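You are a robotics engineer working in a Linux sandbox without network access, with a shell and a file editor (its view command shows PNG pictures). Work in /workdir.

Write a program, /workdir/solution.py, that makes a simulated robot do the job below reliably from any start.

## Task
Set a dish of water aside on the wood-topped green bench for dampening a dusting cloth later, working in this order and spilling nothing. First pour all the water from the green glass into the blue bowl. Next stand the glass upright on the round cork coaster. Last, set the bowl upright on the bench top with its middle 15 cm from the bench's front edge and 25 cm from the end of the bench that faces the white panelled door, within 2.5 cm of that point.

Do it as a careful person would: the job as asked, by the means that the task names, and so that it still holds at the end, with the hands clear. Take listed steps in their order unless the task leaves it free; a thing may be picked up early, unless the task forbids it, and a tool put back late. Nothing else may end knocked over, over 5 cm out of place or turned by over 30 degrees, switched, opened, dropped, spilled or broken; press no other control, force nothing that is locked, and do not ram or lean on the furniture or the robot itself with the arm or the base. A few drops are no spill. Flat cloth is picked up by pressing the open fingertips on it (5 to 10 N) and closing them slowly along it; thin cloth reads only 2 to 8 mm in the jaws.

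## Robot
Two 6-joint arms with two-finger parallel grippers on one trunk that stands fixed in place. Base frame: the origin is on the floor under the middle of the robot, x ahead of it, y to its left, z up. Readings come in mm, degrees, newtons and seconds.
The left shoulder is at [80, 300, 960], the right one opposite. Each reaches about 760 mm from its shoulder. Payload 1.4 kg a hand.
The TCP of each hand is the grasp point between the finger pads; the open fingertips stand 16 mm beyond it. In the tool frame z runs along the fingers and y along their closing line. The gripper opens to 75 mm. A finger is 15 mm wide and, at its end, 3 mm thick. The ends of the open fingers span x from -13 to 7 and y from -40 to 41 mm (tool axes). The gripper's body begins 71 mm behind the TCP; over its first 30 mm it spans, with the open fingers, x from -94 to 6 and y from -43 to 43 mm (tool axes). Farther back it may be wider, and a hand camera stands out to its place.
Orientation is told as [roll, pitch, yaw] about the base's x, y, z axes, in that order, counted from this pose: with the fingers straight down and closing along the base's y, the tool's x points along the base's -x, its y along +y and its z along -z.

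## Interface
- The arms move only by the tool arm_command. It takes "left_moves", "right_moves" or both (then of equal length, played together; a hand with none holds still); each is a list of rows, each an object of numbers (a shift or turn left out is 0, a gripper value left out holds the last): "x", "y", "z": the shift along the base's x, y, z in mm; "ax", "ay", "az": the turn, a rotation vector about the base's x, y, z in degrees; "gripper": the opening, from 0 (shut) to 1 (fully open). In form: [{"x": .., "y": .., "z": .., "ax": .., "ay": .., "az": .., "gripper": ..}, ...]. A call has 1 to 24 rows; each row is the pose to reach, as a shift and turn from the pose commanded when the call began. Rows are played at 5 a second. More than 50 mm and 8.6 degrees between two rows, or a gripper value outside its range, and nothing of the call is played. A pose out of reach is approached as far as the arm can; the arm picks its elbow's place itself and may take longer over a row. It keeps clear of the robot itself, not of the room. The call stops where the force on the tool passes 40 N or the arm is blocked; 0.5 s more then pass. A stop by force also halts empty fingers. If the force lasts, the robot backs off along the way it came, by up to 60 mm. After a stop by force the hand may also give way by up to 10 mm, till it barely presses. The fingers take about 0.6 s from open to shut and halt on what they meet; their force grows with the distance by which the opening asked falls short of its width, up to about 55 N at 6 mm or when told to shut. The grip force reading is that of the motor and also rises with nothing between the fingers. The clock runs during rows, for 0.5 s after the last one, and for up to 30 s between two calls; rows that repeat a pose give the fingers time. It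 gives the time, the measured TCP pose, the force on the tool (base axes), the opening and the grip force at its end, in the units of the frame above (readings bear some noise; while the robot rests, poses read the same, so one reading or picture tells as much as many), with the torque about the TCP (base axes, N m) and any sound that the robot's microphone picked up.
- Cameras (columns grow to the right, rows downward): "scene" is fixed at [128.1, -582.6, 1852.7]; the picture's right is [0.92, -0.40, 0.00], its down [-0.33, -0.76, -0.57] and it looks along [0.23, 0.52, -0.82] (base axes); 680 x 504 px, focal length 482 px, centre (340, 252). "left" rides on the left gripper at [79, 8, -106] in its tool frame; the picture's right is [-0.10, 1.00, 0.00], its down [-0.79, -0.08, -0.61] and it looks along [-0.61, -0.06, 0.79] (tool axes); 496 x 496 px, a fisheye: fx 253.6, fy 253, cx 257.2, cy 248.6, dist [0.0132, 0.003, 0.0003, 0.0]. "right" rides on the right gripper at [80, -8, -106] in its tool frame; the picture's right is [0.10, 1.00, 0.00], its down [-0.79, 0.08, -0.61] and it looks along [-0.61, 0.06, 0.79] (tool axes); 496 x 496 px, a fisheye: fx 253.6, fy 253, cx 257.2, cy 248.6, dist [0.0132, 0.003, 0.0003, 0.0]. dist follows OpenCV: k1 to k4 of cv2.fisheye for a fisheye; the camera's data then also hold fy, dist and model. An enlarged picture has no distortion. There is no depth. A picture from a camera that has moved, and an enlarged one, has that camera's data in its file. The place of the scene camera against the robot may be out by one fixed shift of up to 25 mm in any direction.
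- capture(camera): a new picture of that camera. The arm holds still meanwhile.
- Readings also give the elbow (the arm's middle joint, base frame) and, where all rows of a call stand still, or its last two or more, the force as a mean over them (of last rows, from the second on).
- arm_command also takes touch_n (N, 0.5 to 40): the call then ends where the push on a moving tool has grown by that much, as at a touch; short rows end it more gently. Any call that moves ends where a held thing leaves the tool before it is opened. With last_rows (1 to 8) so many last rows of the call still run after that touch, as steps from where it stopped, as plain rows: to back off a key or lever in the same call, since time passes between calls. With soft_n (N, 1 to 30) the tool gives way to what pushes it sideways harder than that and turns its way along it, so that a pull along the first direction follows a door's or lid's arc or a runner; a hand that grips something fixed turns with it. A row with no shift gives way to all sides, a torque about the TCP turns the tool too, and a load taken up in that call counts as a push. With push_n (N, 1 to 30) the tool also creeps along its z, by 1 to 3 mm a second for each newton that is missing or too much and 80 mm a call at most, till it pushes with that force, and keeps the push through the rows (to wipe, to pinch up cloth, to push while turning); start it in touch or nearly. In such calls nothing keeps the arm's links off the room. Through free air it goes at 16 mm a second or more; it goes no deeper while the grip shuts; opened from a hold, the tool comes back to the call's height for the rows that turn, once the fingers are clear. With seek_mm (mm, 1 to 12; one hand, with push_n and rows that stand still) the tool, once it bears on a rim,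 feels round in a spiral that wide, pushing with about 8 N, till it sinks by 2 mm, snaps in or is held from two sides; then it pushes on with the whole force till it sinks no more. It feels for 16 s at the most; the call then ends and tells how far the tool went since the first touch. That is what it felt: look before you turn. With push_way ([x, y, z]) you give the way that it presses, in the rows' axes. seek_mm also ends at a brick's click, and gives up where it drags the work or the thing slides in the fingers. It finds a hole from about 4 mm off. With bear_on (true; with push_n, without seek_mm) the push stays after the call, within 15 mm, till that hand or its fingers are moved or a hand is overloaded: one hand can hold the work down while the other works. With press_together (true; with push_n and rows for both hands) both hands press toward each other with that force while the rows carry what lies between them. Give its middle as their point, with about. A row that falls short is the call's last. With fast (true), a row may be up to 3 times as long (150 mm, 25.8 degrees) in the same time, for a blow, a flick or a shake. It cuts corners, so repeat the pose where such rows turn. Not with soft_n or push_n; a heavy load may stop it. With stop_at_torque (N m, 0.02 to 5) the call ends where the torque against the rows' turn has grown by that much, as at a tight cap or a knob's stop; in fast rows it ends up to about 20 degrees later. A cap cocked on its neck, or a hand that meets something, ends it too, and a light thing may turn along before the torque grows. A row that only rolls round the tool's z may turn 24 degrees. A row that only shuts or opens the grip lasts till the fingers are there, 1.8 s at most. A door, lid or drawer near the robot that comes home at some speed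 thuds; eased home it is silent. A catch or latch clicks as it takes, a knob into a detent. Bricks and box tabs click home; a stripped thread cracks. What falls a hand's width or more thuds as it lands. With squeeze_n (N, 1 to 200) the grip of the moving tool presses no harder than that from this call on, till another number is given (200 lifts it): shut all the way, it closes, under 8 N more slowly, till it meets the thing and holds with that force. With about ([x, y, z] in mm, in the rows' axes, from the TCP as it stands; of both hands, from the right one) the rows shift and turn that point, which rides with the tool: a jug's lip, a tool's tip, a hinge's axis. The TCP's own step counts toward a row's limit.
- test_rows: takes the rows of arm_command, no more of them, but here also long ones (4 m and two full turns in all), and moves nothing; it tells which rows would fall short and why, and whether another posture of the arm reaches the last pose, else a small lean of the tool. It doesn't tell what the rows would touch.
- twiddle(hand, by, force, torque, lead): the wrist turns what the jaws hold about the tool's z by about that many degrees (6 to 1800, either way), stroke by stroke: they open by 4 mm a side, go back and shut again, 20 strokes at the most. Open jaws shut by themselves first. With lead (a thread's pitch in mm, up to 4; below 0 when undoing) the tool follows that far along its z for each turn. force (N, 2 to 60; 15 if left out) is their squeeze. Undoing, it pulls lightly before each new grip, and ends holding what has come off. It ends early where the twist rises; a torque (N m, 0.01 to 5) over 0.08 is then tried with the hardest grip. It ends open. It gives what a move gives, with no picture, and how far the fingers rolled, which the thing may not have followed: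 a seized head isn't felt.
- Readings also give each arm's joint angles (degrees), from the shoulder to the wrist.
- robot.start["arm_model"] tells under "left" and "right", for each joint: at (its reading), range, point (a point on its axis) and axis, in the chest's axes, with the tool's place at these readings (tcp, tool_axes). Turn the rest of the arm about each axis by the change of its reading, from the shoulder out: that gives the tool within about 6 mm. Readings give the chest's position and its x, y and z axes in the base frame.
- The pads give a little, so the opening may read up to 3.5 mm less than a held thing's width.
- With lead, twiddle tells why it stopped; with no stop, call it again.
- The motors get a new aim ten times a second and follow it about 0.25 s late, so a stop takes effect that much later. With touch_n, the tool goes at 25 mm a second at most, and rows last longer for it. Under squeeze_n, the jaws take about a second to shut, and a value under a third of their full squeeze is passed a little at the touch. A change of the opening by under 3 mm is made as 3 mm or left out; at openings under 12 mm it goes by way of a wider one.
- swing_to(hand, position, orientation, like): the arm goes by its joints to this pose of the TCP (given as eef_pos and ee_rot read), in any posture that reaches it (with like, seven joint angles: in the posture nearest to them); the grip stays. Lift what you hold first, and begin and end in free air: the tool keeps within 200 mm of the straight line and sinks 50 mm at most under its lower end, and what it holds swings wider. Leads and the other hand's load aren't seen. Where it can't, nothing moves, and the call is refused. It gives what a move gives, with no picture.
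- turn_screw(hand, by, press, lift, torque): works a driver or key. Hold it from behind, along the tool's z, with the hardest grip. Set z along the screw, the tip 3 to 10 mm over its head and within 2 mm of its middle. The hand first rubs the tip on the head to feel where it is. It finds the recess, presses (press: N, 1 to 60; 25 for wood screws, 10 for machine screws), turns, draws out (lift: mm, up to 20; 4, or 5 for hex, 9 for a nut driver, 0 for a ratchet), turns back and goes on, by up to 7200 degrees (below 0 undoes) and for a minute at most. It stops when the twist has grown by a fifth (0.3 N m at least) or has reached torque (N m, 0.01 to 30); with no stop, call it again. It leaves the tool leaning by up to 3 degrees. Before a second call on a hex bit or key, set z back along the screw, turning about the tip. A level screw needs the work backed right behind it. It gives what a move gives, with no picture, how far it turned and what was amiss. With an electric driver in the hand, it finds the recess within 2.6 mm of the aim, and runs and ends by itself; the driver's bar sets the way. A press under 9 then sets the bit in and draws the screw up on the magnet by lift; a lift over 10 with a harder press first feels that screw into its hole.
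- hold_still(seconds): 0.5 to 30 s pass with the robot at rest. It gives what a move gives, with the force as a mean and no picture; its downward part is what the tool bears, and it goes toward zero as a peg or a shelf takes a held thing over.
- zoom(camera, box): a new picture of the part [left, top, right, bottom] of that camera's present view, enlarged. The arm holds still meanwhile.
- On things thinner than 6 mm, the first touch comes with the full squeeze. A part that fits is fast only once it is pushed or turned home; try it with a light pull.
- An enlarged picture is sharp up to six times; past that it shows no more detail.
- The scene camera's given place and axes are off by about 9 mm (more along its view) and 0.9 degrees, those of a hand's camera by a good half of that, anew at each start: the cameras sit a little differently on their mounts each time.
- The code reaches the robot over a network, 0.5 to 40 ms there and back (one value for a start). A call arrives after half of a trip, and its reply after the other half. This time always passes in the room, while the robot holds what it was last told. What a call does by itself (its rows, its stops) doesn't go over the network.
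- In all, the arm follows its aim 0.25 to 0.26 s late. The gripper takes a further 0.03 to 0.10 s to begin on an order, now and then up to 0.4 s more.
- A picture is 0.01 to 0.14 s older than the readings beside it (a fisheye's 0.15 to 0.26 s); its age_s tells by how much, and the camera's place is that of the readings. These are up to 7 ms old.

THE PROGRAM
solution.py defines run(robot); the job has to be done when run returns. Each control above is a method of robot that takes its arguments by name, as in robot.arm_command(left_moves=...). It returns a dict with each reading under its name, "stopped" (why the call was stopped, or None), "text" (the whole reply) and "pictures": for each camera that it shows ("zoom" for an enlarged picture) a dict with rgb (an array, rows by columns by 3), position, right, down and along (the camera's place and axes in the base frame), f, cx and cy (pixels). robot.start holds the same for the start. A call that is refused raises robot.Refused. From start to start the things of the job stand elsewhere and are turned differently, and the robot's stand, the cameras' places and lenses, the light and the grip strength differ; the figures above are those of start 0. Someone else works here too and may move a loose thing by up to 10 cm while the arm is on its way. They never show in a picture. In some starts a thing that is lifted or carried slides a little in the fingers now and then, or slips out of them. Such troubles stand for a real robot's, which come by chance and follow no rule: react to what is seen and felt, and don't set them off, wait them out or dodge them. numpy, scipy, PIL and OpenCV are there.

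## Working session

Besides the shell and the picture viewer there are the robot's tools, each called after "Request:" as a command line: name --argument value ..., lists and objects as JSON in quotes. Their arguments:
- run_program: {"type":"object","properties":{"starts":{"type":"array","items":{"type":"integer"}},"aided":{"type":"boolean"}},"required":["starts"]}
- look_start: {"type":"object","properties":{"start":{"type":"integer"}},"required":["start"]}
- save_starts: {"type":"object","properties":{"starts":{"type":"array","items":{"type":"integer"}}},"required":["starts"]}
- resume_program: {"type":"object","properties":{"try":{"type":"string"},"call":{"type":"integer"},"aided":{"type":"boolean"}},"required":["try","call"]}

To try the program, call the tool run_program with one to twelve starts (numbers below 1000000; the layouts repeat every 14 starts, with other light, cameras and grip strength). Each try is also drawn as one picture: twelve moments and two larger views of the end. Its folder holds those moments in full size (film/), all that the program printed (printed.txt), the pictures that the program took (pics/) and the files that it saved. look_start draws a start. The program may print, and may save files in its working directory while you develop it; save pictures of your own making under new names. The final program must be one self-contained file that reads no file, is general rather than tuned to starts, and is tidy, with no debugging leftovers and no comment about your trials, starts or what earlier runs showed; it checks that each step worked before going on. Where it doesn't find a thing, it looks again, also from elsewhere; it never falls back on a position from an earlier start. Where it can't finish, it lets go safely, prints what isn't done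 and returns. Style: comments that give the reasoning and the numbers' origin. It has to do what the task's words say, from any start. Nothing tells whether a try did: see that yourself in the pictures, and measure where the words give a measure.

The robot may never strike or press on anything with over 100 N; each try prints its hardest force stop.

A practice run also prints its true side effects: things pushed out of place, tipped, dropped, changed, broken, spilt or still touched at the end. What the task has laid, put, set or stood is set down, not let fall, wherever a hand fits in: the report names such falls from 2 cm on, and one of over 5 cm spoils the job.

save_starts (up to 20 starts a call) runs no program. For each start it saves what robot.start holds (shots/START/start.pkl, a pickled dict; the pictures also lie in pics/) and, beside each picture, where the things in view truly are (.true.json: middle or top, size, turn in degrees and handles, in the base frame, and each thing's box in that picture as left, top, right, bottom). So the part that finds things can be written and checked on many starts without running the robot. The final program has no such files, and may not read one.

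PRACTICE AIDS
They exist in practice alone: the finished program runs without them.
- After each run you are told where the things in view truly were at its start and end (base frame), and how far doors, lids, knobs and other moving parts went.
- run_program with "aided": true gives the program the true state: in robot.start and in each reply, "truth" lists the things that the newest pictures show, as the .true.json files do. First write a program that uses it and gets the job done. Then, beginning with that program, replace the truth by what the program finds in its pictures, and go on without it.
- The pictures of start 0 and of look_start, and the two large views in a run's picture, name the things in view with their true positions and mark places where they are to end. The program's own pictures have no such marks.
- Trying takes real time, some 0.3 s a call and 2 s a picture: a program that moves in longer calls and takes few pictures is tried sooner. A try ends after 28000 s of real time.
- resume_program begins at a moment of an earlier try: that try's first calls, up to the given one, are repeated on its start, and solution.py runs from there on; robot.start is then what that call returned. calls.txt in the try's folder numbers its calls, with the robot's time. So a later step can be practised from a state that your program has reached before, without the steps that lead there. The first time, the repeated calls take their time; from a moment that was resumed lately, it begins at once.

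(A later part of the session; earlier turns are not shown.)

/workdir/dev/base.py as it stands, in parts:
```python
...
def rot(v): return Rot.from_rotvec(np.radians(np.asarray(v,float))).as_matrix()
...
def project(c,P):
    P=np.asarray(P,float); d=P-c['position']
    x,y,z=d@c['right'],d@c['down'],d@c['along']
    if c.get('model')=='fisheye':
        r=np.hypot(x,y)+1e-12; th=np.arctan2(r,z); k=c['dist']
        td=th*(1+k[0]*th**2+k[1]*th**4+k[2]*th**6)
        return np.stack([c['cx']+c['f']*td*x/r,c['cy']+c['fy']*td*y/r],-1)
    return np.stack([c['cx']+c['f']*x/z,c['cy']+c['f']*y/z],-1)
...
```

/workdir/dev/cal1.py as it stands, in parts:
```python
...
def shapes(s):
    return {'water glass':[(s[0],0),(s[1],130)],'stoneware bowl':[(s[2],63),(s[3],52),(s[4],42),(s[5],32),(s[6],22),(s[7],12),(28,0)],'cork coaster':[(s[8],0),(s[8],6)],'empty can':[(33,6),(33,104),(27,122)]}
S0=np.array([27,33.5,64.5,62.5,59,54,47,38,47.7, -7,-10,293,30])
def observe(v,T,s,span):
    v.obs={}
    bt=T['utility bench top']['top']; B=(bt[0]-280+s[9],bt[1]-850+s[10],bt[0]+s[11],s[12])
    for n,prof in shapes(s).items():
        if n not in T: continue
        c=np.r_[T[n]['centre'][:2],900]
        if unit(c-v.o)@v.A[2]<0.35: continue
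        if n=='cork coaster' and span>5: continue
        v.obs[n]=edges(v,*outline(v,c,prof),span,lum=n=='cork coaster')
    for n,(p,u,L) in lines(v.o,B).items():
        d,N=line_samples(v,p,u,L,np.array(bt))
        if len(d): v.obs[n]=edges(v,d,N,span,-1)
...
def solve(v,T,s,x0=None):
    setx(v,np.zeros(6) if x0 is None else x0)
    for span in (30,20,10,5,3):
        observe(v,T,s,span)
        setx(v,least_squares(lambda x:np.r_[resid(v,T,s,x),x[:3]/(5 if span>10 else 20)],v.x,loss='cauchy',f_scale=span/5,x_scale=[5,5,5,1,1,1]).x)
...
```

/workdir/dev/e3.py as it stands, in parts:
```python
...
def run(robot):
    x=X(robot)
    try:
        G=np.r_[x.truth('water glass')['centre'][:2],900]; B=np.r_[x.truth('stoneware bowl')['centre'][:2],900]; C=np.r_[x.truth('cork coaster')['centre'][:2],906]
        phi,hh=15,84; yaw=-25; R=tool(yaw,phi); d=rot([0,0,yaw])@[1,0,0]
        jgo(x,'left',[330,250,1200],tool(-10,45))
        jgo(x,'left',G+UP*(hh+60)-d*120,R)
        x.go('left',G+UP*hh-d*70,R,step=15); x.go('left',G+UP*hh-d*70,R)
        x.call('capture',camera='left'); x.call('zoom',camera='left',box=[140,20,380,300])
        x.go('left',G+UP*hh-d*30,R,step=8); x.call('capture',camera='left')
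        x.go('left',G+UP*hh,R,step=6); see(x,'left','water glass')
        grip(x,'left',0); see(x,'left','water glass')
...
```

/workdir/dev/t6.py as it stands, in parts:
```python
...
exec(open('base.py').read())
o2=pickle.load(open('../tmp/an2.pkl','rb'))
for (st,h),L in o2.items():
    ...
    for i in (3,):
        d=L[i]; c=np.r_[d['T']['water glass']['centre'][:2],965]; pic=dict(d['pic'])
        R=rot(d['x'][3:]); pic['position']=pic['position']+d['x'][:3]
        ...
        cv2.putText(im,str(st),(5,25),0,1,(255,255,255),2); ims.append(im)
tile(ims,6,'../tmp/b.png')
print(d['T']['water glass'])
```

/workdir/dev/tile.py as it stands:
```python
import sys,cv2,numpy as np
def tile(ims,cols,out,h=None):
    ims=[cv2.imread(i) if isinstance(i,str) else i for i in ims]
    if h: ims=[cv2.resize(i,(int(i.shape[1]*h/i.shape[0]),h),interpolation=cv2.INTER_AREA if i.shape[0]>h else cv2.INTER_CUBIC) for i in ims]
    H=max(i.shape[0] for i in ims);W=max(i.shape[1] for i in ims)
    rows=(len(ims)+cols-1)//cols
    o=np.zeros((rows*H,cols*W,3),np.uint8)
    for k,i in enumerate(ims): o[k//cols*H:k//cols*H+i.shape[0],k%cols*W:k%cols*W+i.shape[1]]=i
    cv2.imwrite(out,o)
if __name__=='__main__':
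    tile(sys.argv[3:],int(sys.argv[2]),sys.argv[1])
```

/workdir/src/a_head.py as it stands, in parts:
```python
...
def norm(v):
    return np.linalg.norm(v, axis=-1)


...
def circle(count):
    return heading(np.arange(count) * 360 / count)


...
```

View /workdir/tmp/a.png

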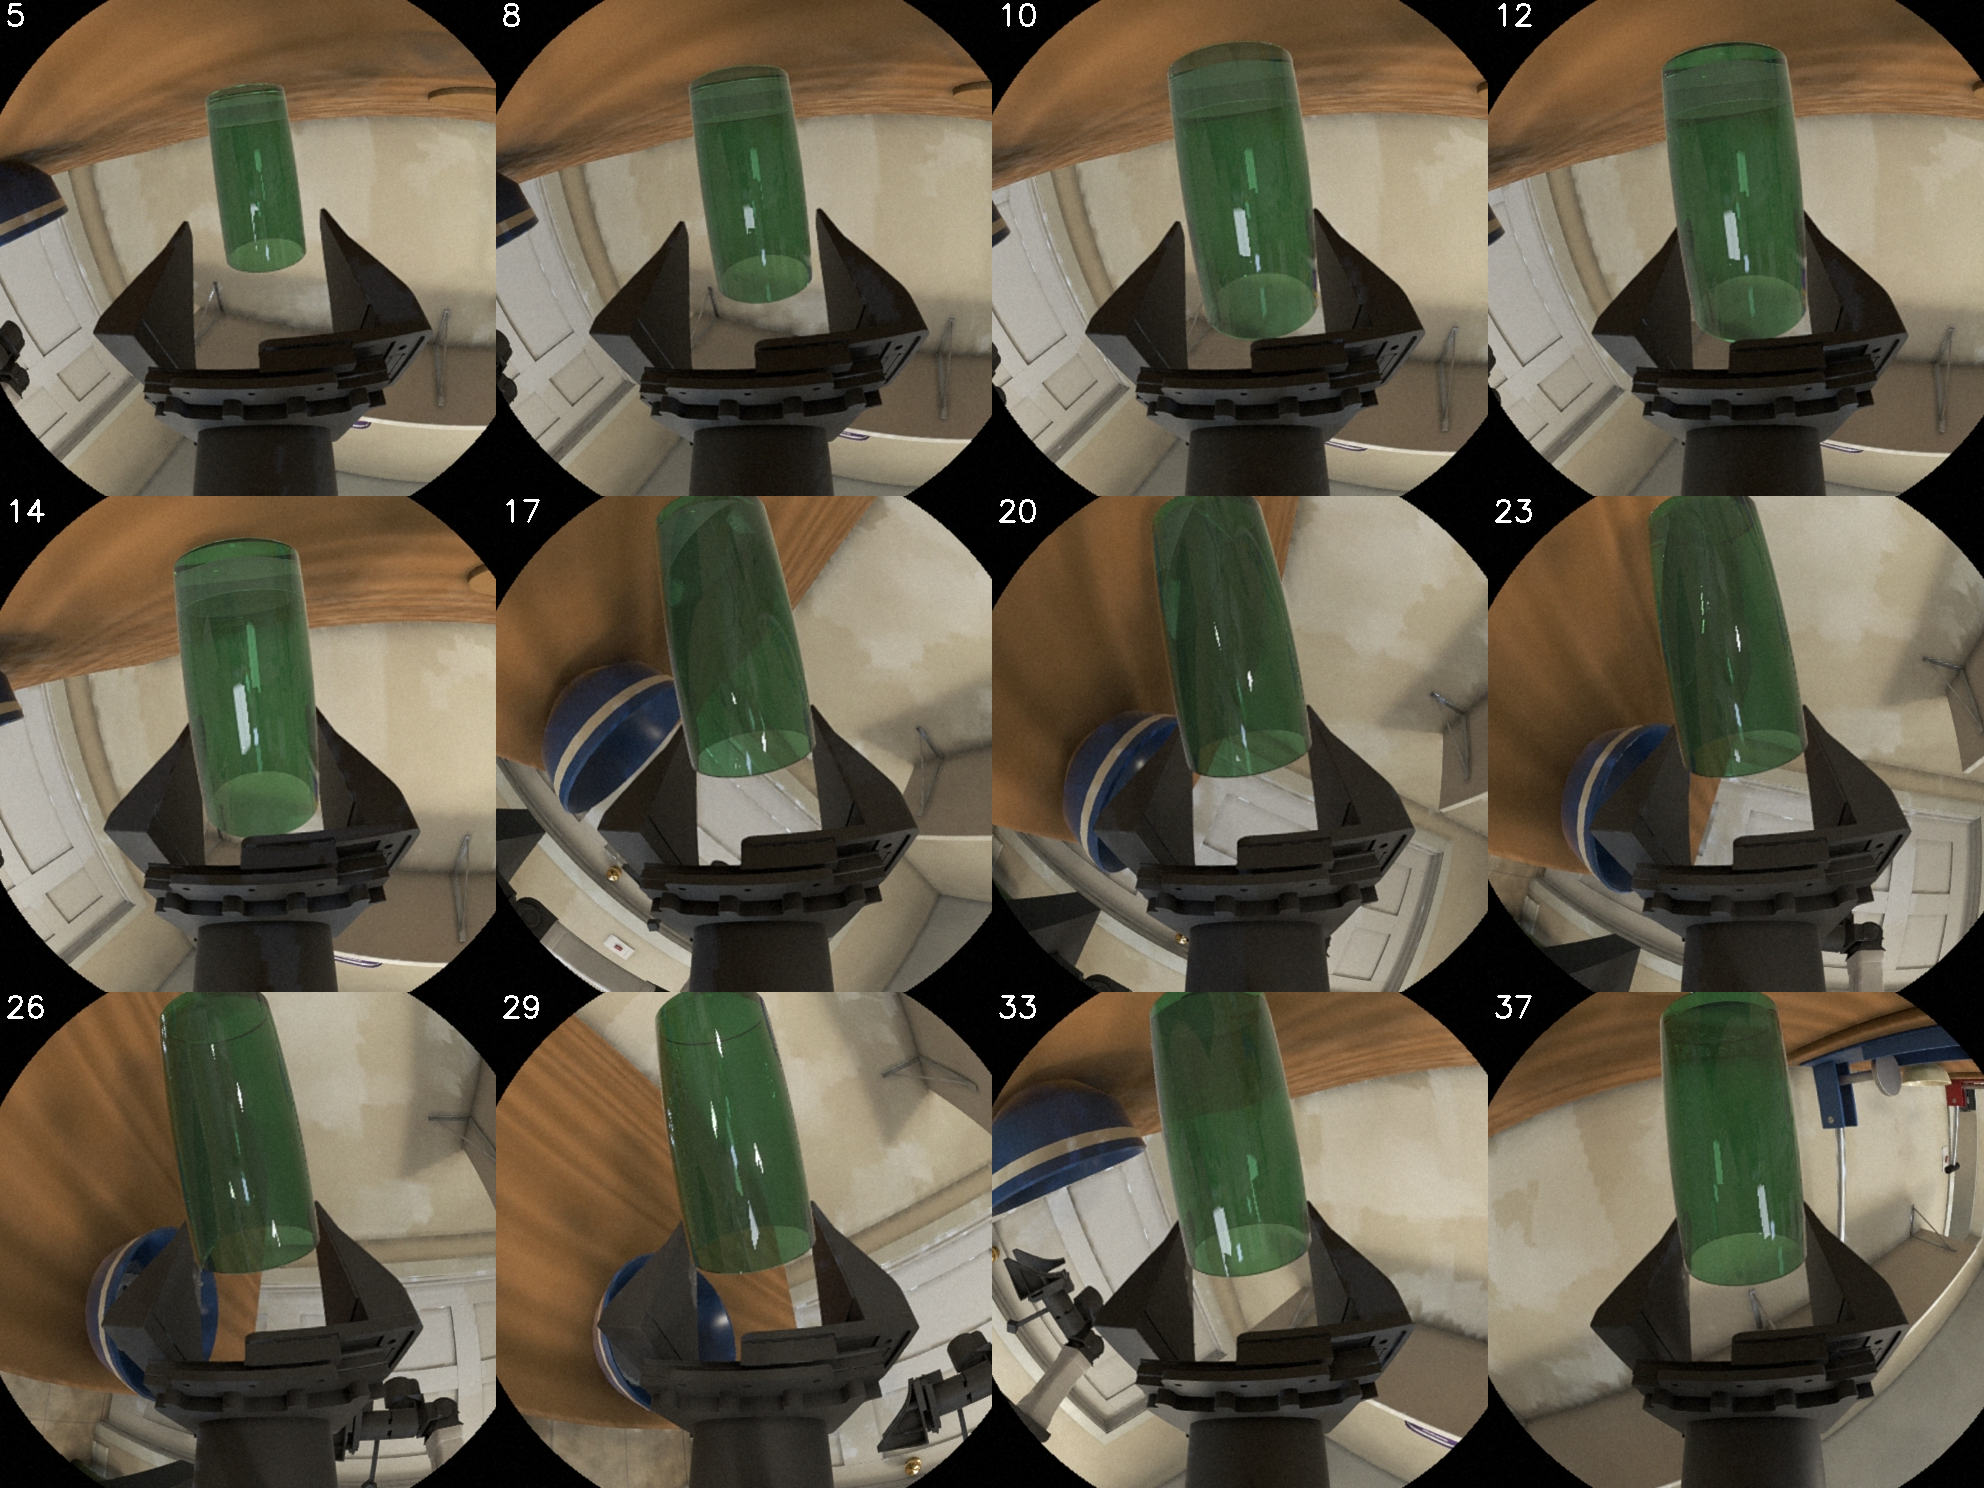

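```bash
cd /workdir/dev; cat > fing.py <<'EOF'
# finger silhouette polyline, fitted over many mounts
exec(open('base.py').read())
from scipy.optimize import least_squares
from tile import tile
out=pickle.load(open('../tmp/an1.pkl','rb'))
def samp(im,uv): return cv2.remap(im,uv[...,0].astype(np.float32),uv[...,1].astype(np.float32),cv2.INTER_LINEAR)
# vertices: B (inner edge, near end), A (inner edge at tip), T (tip), K1 (kink), K2 (outer)
def verts(s): return np.array([[s[0],37.5,-25],[-13,37.5,s[1]],[s[2],37.5,16],[6.5,s[3],s[4]],[6.5,s[5],s[6]],[6.5,s[7],-45]])
S0=np.array([-50,16,6.5,40.5,16,45,-8,62.])
SEG=[(0,1,8,.1,.9),(1,2,3,.2,.7),(2,3,1,.5,.5),(3,4,5,.2,.85),(4,5,6,.12,.9)]
def pts(s):
    V=verts(s); P=[];D=[]
    for a,b,n,lo,hi in SEG:
        for t in np.linspace(lo,hi,n): P.append(V[a]+t*(V[b]-V[a])); D.append(V[b]-V[a])
    P=np.array(P);D=np.array(D); m=np.array([1,-1,1])
    return np.r_[P,P*m],np.r_[D,-D*m]
class H: pass
hs=[]
for (st,h),L in out.items():
    v=H(); d=L[0]; pic=d['pic']; v.key=(st,h)
    v.rgb=np.median([cv2.GaussianBlur(x['pic']['rgb'].astype(np.float32),(0,0),.7) for x in L[(2 if h=='left' else 0):][:3]],0).astype(np.float32)+4
    v.L=v.rgb.mean(2)
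    v.o=d['R'].T@(pic['position']-d['p']); v.A=d['R'].T@Rot.from_matrix(np.array([pic['right'],pic['down'],pic['along']]).T).as_matrix()
    v.lens=dict(pic,position=np.zeros(3),right=np.eye(3)[0],down=np.eye(3)[1],along=np.eye(3)[2]); v.x=np.zeros(6); hs.append(v)
def cam(v,x,P): 
    d=(P-v.o-x[:3])@(rot(x[3:])@v.A); return d/np.linalg.norm(d,axis=1)[:,None]
def observe(v,s,span):
    P,D=pts(s); d=cam(v,v.x,P); N=np.cross(cam(v,v.x,P+D*.01)-d,d); N/=np.linalg.norm(N,axis=1)[:,None]
    c=cam(v,v.x,np.array([[-10,45,-35.]]))[0]; N*=-np.sign(N[0]@c)
    t=np.arange(-span-4,span+4.1,.5)/253; uv=project(v.lens,d[:,None]*np.cos(t)[:,None]+N[:,None]*np.sin(t)[:,None])
    C=samp(v.L,uv); g=np.log(C); step=(g[:,8:]-g[:,:-8])[:,4:-4]; k=step.argmax(1); i=np.arange(len(d)); good=step[i,k]>.3; k=k+8
    ci=C[i,k-6];co=C[i,k+6]; W=C[i[:,None],k[:,None]+np.arange(-6,7)]
    fr=np.clip((W-co[:,None])/(ci-co)[:,None],0,1); tt=(t[k]+(fr.sum(1)-6.5)*.5/253)[:,None]
    v.N=N*np.cos(tt)-d*np.sin(tt); v.good=good; v.d=d*np.cos(tt)+N*np.sin(tt)
def res(v,x,s): return (cam(v,x,pts(s)[0])*v.N).sum(1)*253*v.good
s=S0.copy(); SG=np.array([4,4,4,.4,.4,.4])
for span in (25,15,8,4,3,3,3):
    for v in hs:
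        for _ in range(2):
            observe(v,s,span); v.x=least_squares(lambda x:np.r_[res(v,x,s)/(span/3),x/SG*.5],v.x,loss='soft_l1').x
    if span<=8:
        z=np.r_[s,np.concatenate([v.x for v in hs])]; n=len(s)
        def f(z): return np.concatenate([np.r_[res(v,z[n+6*i:n+6+6*i],z[:n]),z[n+6*i:n+6+6*i]/SG*.7] for i,v in enumerate(hs)]+[(z[:n]-S0)/10])
        for k in range(3):
            r=f(z); J=np.zeros((len(r),len(z))); m=len(pts(s)[0])+6
            for j in range(n): e=z.copy();e[j]+=.01;J[:,j]=(f(e)-r)/.01
            for j in range(6):
                e=z.copy();e[n+j::6]+=.001;Dd=(f(e)-r)/.001
                for i in range(len(hs)): J[m*i:m*i+m,n+6*i+j]=Dd[m*i:m*i+m]
            w=1/(1+(r/1.)**2); z=z-np.linalg.solve(J.T@(J*w[:,None]),J.T@(w*r))
        s=z[:n]
        for i,v in enumerate(hs): v.x=z[n+6*i:n+6+6*i]
        print(s)
np.set_printoptions(precision=2)
print(verts(s))
for v in hs: print(v.key,v.x,np.median(abs(res(v,v.x,s))).round(2),v.good.mean().round(2))
for h in('left','right'): print(h,np.mean([v.x for v in hs if v.key[1]==h],0),np.std([v.x for v in hs if v.key[1]==h],0))
print(np.median([res(v,v.x,s) for v in hs],0).reshape(2,-1))
ims=[]
for v in hs[:2]:
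    im=cv2.resize(v.rgb[190:400,70:440,::-1].clip(0,255).astype(np.uint8),None,fx=4,fy=4,interpolation=cv2.INTER_CUBIC)
    for u in project(v.lens,cam(v,v.x,pts(s)[0])): cv2.circle(im,tuple(((u-[70,190]+.5)*4-.5).round().astype(int)),3,(0,255,0),-1)
    ims.append(im)
tile(ims,1,'../tmp/a.png')
pickle.dump({v.key:v.x for v in hs},open('../tmp/mounts.pkl','wb'))
EOF
python fing.py
cat > t7.py <<'EOF'
exec(open('base.py').read())
from tile import tile
o2=pickle.load(open('../tmp/an2.pkl','rb'))
ims=[]
for (st,h),L in o2.items():
    if h!='left': continue
    d=L[1]; top=d['T']['utility bench top']['top']; pic=dict(d['pic'])
    R=rot(d['x'][3:]); pic['position']=pic['position']+d['x'][:3]
    for k in('right','down','along'): pic[k]=R@pic[k]
    Y,X=np.meshgrid(np.arange(1300,700,-1.25),np.arange(600,-20,-1.25))
    uv=project(pic,np.stack([X+top[0]-287,Y+top[1]-860,0*X+900],-1)).astype(np.float32)
    im=cv2.remap(pic['rgb'][...,::-1].copy(),uv[...,0],uv[...,1],cv2.INTER_CUBIC)
    for y in (1000,1100): cv2.line(im,(int((1300-y)/1.25),0),(int((1300-y)/1.25),600),(0,255,255),1)
    for x in (100,200): cv2.line(im,(0,int((600-x)/1.25)),(600,int((600-x)/1.25)),(0,255,255),1)
    cv2.putText(im,str(st),(5,25),0,1,(255,255,255),2); ims.append(im)
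tile(ims,4,'../tmp/b.png')
EOF
python t7.py
```

```text
[-30.6   6.5   3.3  40.1   6.9  44.2 -15.7  55.8]
[-35.    9.1   0.4  37.5  21.8  43.9 -14.5  56.6]
[-36.    9.3  -5.9  39.1  15.5  44.  -12.8  57.4]
[-35.8   8.5  -4.6  38.8  18.9  44.3 -12.4  57.9]
[-35.7   8.4  -4.4  38.8  19.2  44.3 -12.3  57.9]
[[-35.71  37.5  -25.  ]
 [-13.    37.5    8.42]
 [ -4.43  37.5   16.  ]
 [  6.5   38.77  19.17]
 [  6.5   44.32 -12.33]
 [  6.5   57.93 -45.  ]]
(1, 'left') [-8.63  2.53  1.55  0.36 -0.14 -0.13] 0.1 1.0
(1, 'right') [ 0.85  4.96  1.34 -0.41 -0.13 -0.1 ] 0.12 1.0
(2, 'left') [ 0.31  1.75 -2.56 -0.44 -0.32  0.1 ] 0.11 1.0
(2, 'right') [-0.22 -0.99 -1.58 -0.44  0.12  0.14] 0.08 1.0
(3, 'left') [ 7.37 -0.19 -0.31  0.    0.04  0.1 ] 0.08 1.0
(3, 'right') [-0.23 -2.64 -2.05  0.31  0.06 -0.28] 0.1 1.0
(4, 'left') [ 3.61 -4.71 -0.39 -0.01  0.02  0.05] 0.09 1.0
(4, 'right') [-0.94  1.6   2.99 -0.01 -0.1  -0.  ] 0.06 1.0
(5, 'left') [-5.22  3.65 -0.5  -0.23 -0.28  0.09] 0.08 1.0
(5, 'right') [-1.8   4.2   4.   -0.19  0.11  0.02] 0.07 1.0
(6, 'left') [ 0.59  3.93  3.84  0.07  0.13 -0.21] 0.09 1.0
(6, 'right') [-4.93  0.    4.07  0.21  0.2  -0.2 ] 0.09 1.0
(7, 'left') [-1.71 -2.79 -2.91 -0.22  0.31  0.19] 0.08 1.0
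(7, 'right') [ 1.91 -1.13 -1.63 -0.46 -0.04  0.02] 0.09 1.0
(8, 'left') [-6.4   4.02 -2.68 -0.07  0.07 -0.02] 0.07 1.0
(8, 'right') [ 1.53 -0.79 -8.3  -0.23 -0.11  0.01] 0.13 1.0
(9, 'left') [ 7.42 -5.02 -7.54  0.05 -0.21  0.05] 0.11 1.0
(9, 'right') [ 0.56 -2.47  0.22  0.11  0.06 -0.15] 0.09 1.0
(10, 'left') [ 1.62 -8.11  9.7  -0.66 -0.    0.29] 0.08 1.0
(10, 'right') [-1.2  -0.21  6.01  0.15  0.04 -0.28] 0.08 1.0
(12, 'left') [-12.22   1.22   9.3    0.1    0.3   -0.06] 0.14 1.0
(12, 'right') [ 0.61  2.93  2.22 -0.15  0.43 -0.05] 0.11 1.0
(13, 'left') [-7.53  0.14 -3.08 -0.56  0.05  0.3 ] 0.09 1.0
(13, 'right') [-0.94  1.58 -2.95 -0.14 -0.06 -0.06] 0.11 1.0
left [-1.73 -0.3   0.37 -0.13 -0.    0.06] [6.06 3.83 4.87 0.29 0.2  0.15]
right [-0.4   0.59  0.36 -0.1   0.05 -0.08] [1.74 2.38 3.76 0.25 0.15 0.12]
[[ 0.18 -0.04  0.01 -0.02 -0.11 -0.19 -0.21  0.04  0.2   0.04 -0.1  -0.01  0.04 -0.02 -0.05 -0.02 -0.02  0.   -0.04 -0.08 -0.01 -0.05 -0.02]
 [ 0.24  0.08  0.05  0.   -0.04 -0.13 -0.15  0.03  0.14  0.02 -0.09 -0.05 -0.02 -0.02  0.03  0.06  0.02 -0.03  0.04  0.04  0.03  0.01 -0.  ]]
```

View /workdir/tmp/a.png

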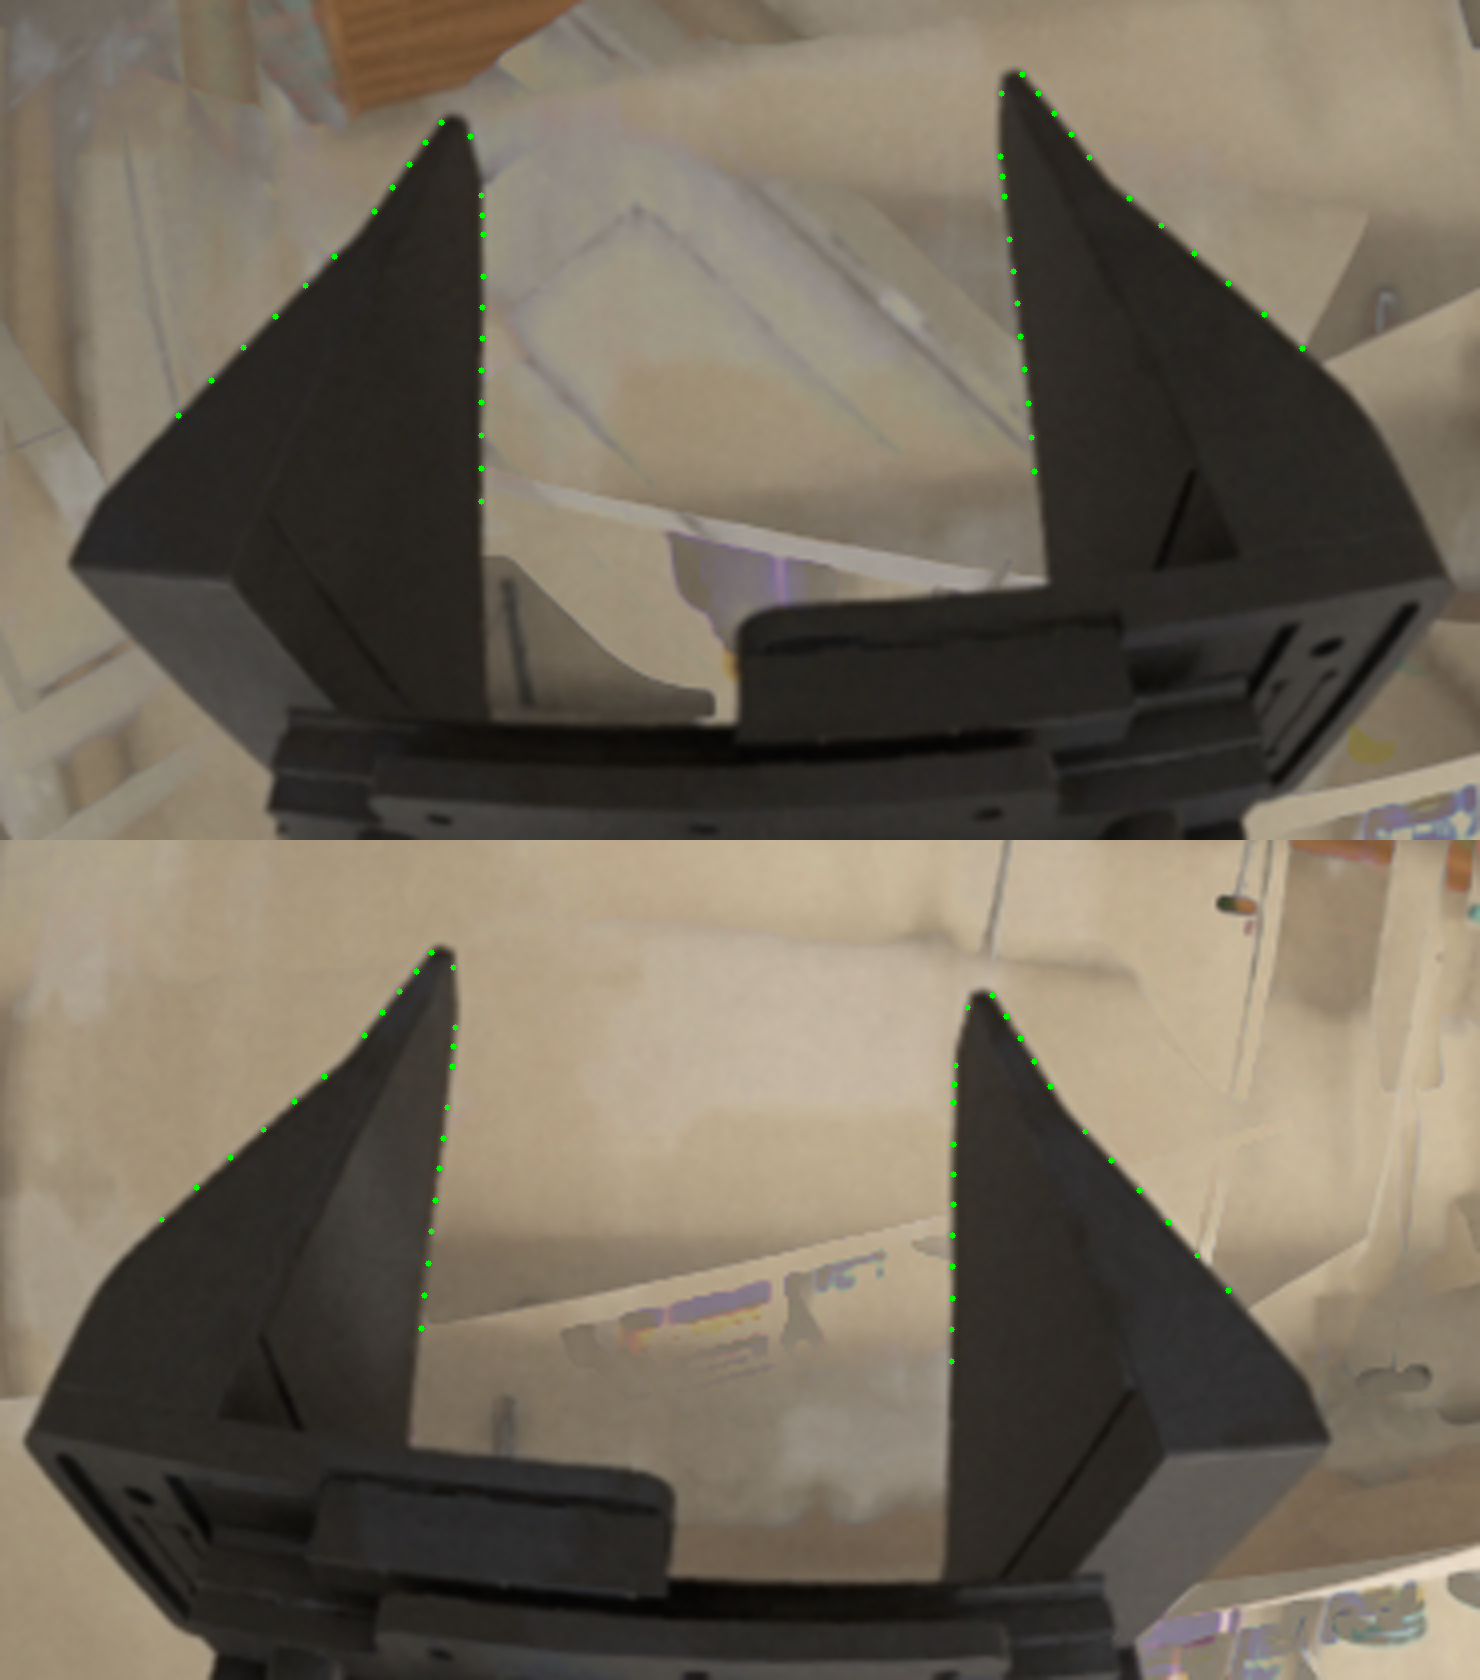

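View /workdir/tmp/b.png

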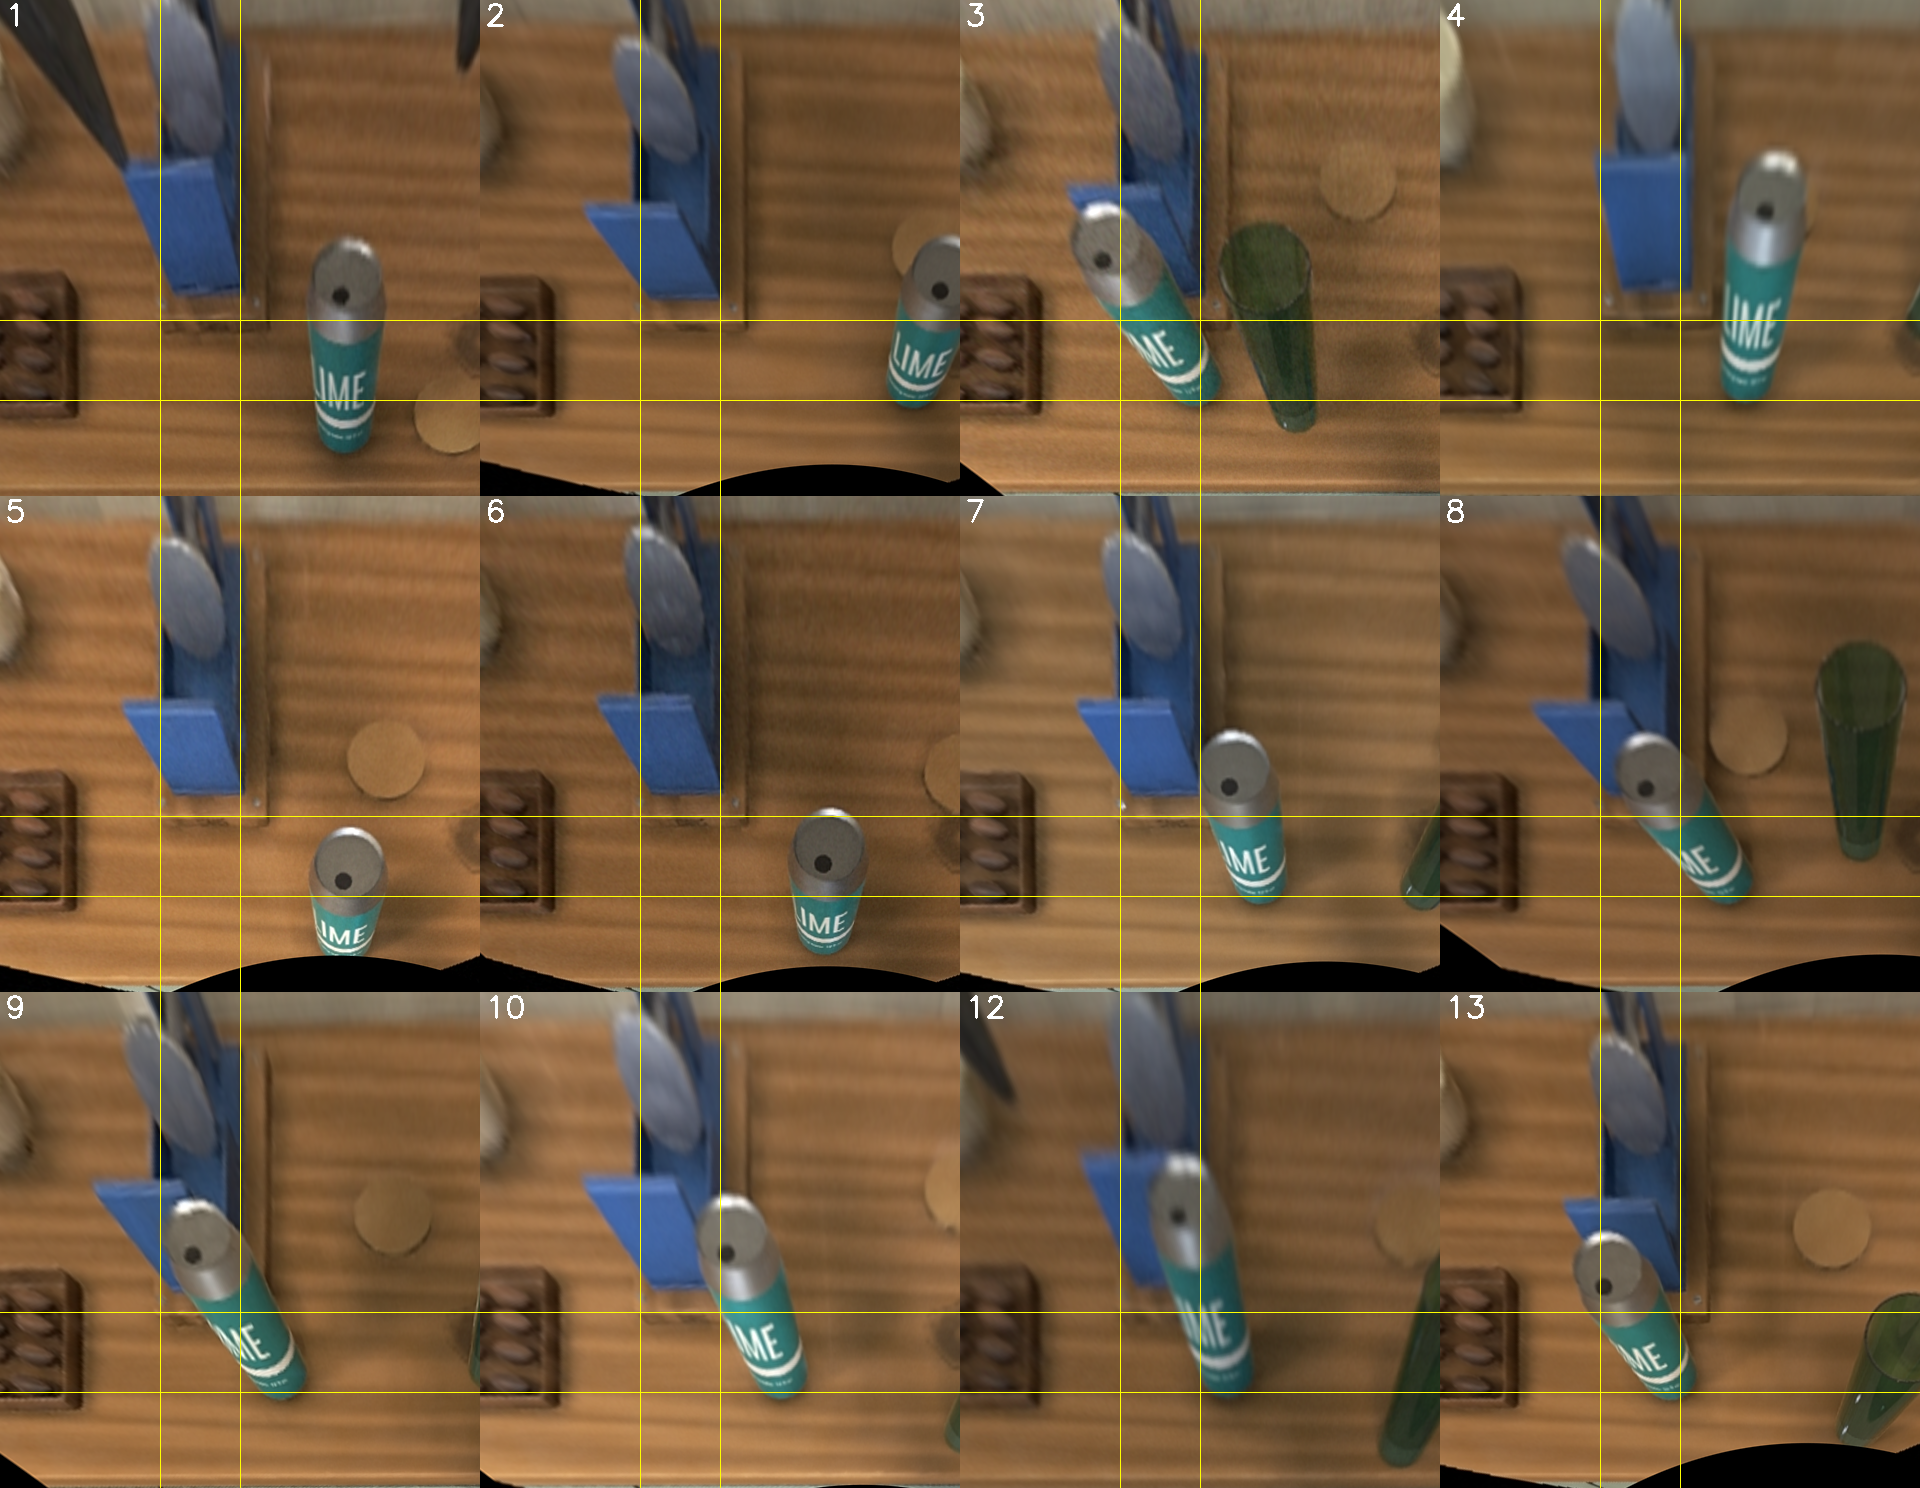

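```bash
cd /workdir/dev; cat > t8.py <<'EOF'
# colour scatter of the things, relative to the wood
exec(open('base.py').read())
from tile import tile
o2=pickle.load(open('../tmp/an2.pkl','rb'))
PROF={'water glass':[(26,0),(33,130)],'stoneware bowl':[(64,63),(54,32),(28,0)],'empty can':[(33,6),(33,104),(27,122)],'cork coaster':[(46,6)]}
H={k:np.zeros((300,300)) for k in list(PROF)+['rest']}
t=np.linspace(0,2*np.pi,24,endpoint=False); ring=np.c_[np.cos(t),np.sin(t),0*t]
woods=[]
for (st,h),L in o2.items():
    ws=[]
    for d in L[:4]:
        if d['H'] is None: continue
        pic=dict(d['pic']); R=rot(d['x'][3:]); pic['position']=pic['position']+d['x'][:3]
        for k in('right','down','along'): pic[k]=R@pic[k]
        rgb=np.log(cv2.GaussianBlur(pic['rgb'].astype(np.float32),(0,0),1.0)+4); g=rgb[...,1]-rgb[...,0]; b=rgb[...,2]-rgb[...,1]
        top=d['T']['utility bench top']['top']
        X,Y=np.meshgrid(np.arange(20,550,10),np.arange(20,950,10)); uv=project(pic,np.stack([X+top[0]-287,Y+top[1]-860,0*X+900],-1)).reshape(-1,2).round().astype(int)
        uv=uv[(uv>=0).all(1)&(uv<496).all(1)&(np.hypot(*(uv-[257,248]).T)<280)]
        g0,b0=np.median(g[uv[:,1],uv[:,0]]),np.median(b[uv[:,1],uv[:,0]]); ws.append((g0,b0,np.percentile(g,5)))
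        rest=np.zeros((496,496),np.uint8); cv2.circle(rest,(257,248),280,1,-1); ms={}
        for n,prof in PROF.items():
            m=np.zeros((496,496),np.uint8)
            if n in d['T']:
                P=np.concatenate([np.r_[d['T'][n]['centre'][:2],900+z]+r*ring for r,z in prof])
                cv2.fillConvexPoly(m,cv2.convexHull(project(pic,P).round().astype(np.int32)),1)
            ms[n]=m
        allm=sum(ms.values()); 
        for n in PROF: ms[n]=cv2.erode(ms[n]*(allm==1)*rest,np.ones((5,5),np.uint8))
        ms['rest']=rest*(cv2.dilate(allm,np.ones((7,7),np.uint8))==0)
        for n,m in ms.items():
            if m.sum()>20: H[n]+=np.histogram2d((b-b0)[m>0],(g-g0)[m>0],300,[[-.4,1.6],[-.4,1.6]])[0]/m.sum()
    woods.append(np.ravel(ws))
np.set_printoptions(precision=2)
for w in woods[:8]: print(w)
ims=[]
for n,hh in H.items():
    im=cv2.applyColorMap((np.clip(np.log(hh/hh.sum()*2e5+1)/7,0,1)*255).astype(np.uint8),cv2.COLORMAP_JET); im=cv2.resize(im,None,fx=2,fy=2)
    for v in np.arange(-.4,1.6,.2):
        p=int(round((v+.4)*300)); cv2.line(im,(p,0),(p,600),(200,200,200),1); cv2.line(im,(0,p),(600,p),(200,200,200),1); cv2.putText(im,'%.1f'%v,(p+2,595),0,.4,(255,255,255)); cv2.putText(im,'%.1f'%v,(2,p-2),0,.4,(255,255,255))
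    cv2.putText(im,n,(300,25),0,.8,(255,255,255),2); ims.append(im)
tile(ims,3,'../tmp/a.png')
EOF
python t8.py
```

```text
[-0.33 -0.45 -0.35 -0.34 -0.45 -0.36 -0.34 -0.46 -0.35 -0.34 -0.44 -0.35]
[-0.34 -0.45 -0.35 -0.34 -0.46 -0.35 -0.33 -0.42 -0.34 -0.34 -0.44 -0.35]
[-0.32 -0.46 -0.33 -0.33 -0.48 -0.35 -0.32 -0.47 -0.33 -0.32 -0.45 -0.33]
[-0.3  -0.47 -0.31 -0.3  -0.48 -0.31 -0.3  -0.45 -0.31 -0.3  -0.45 -0.31]
[-0.31 -0.44 -0.33 -0.31 -0.45 -0.33 -0.31 -0.45 -0.32 -0.3  -0.43 -0.31]
[-0.33 -0.47 -0.34 -0.32 -0.48 -0.33 -0.31 -0.43 -0.32 -0.32 -0.46 -0.33]
[-0.28 -0.44 -0.3  -0.28 -0.43 -0.3  -0.27 -0.43 -0.29 -0.27 -0.42 -0.29]
[-0.37 -0.46 -0.38 -0.37 -0.47 -0.38 -0.36 -0.43 -0.37 -0.37 -0.46 -0.38]
```

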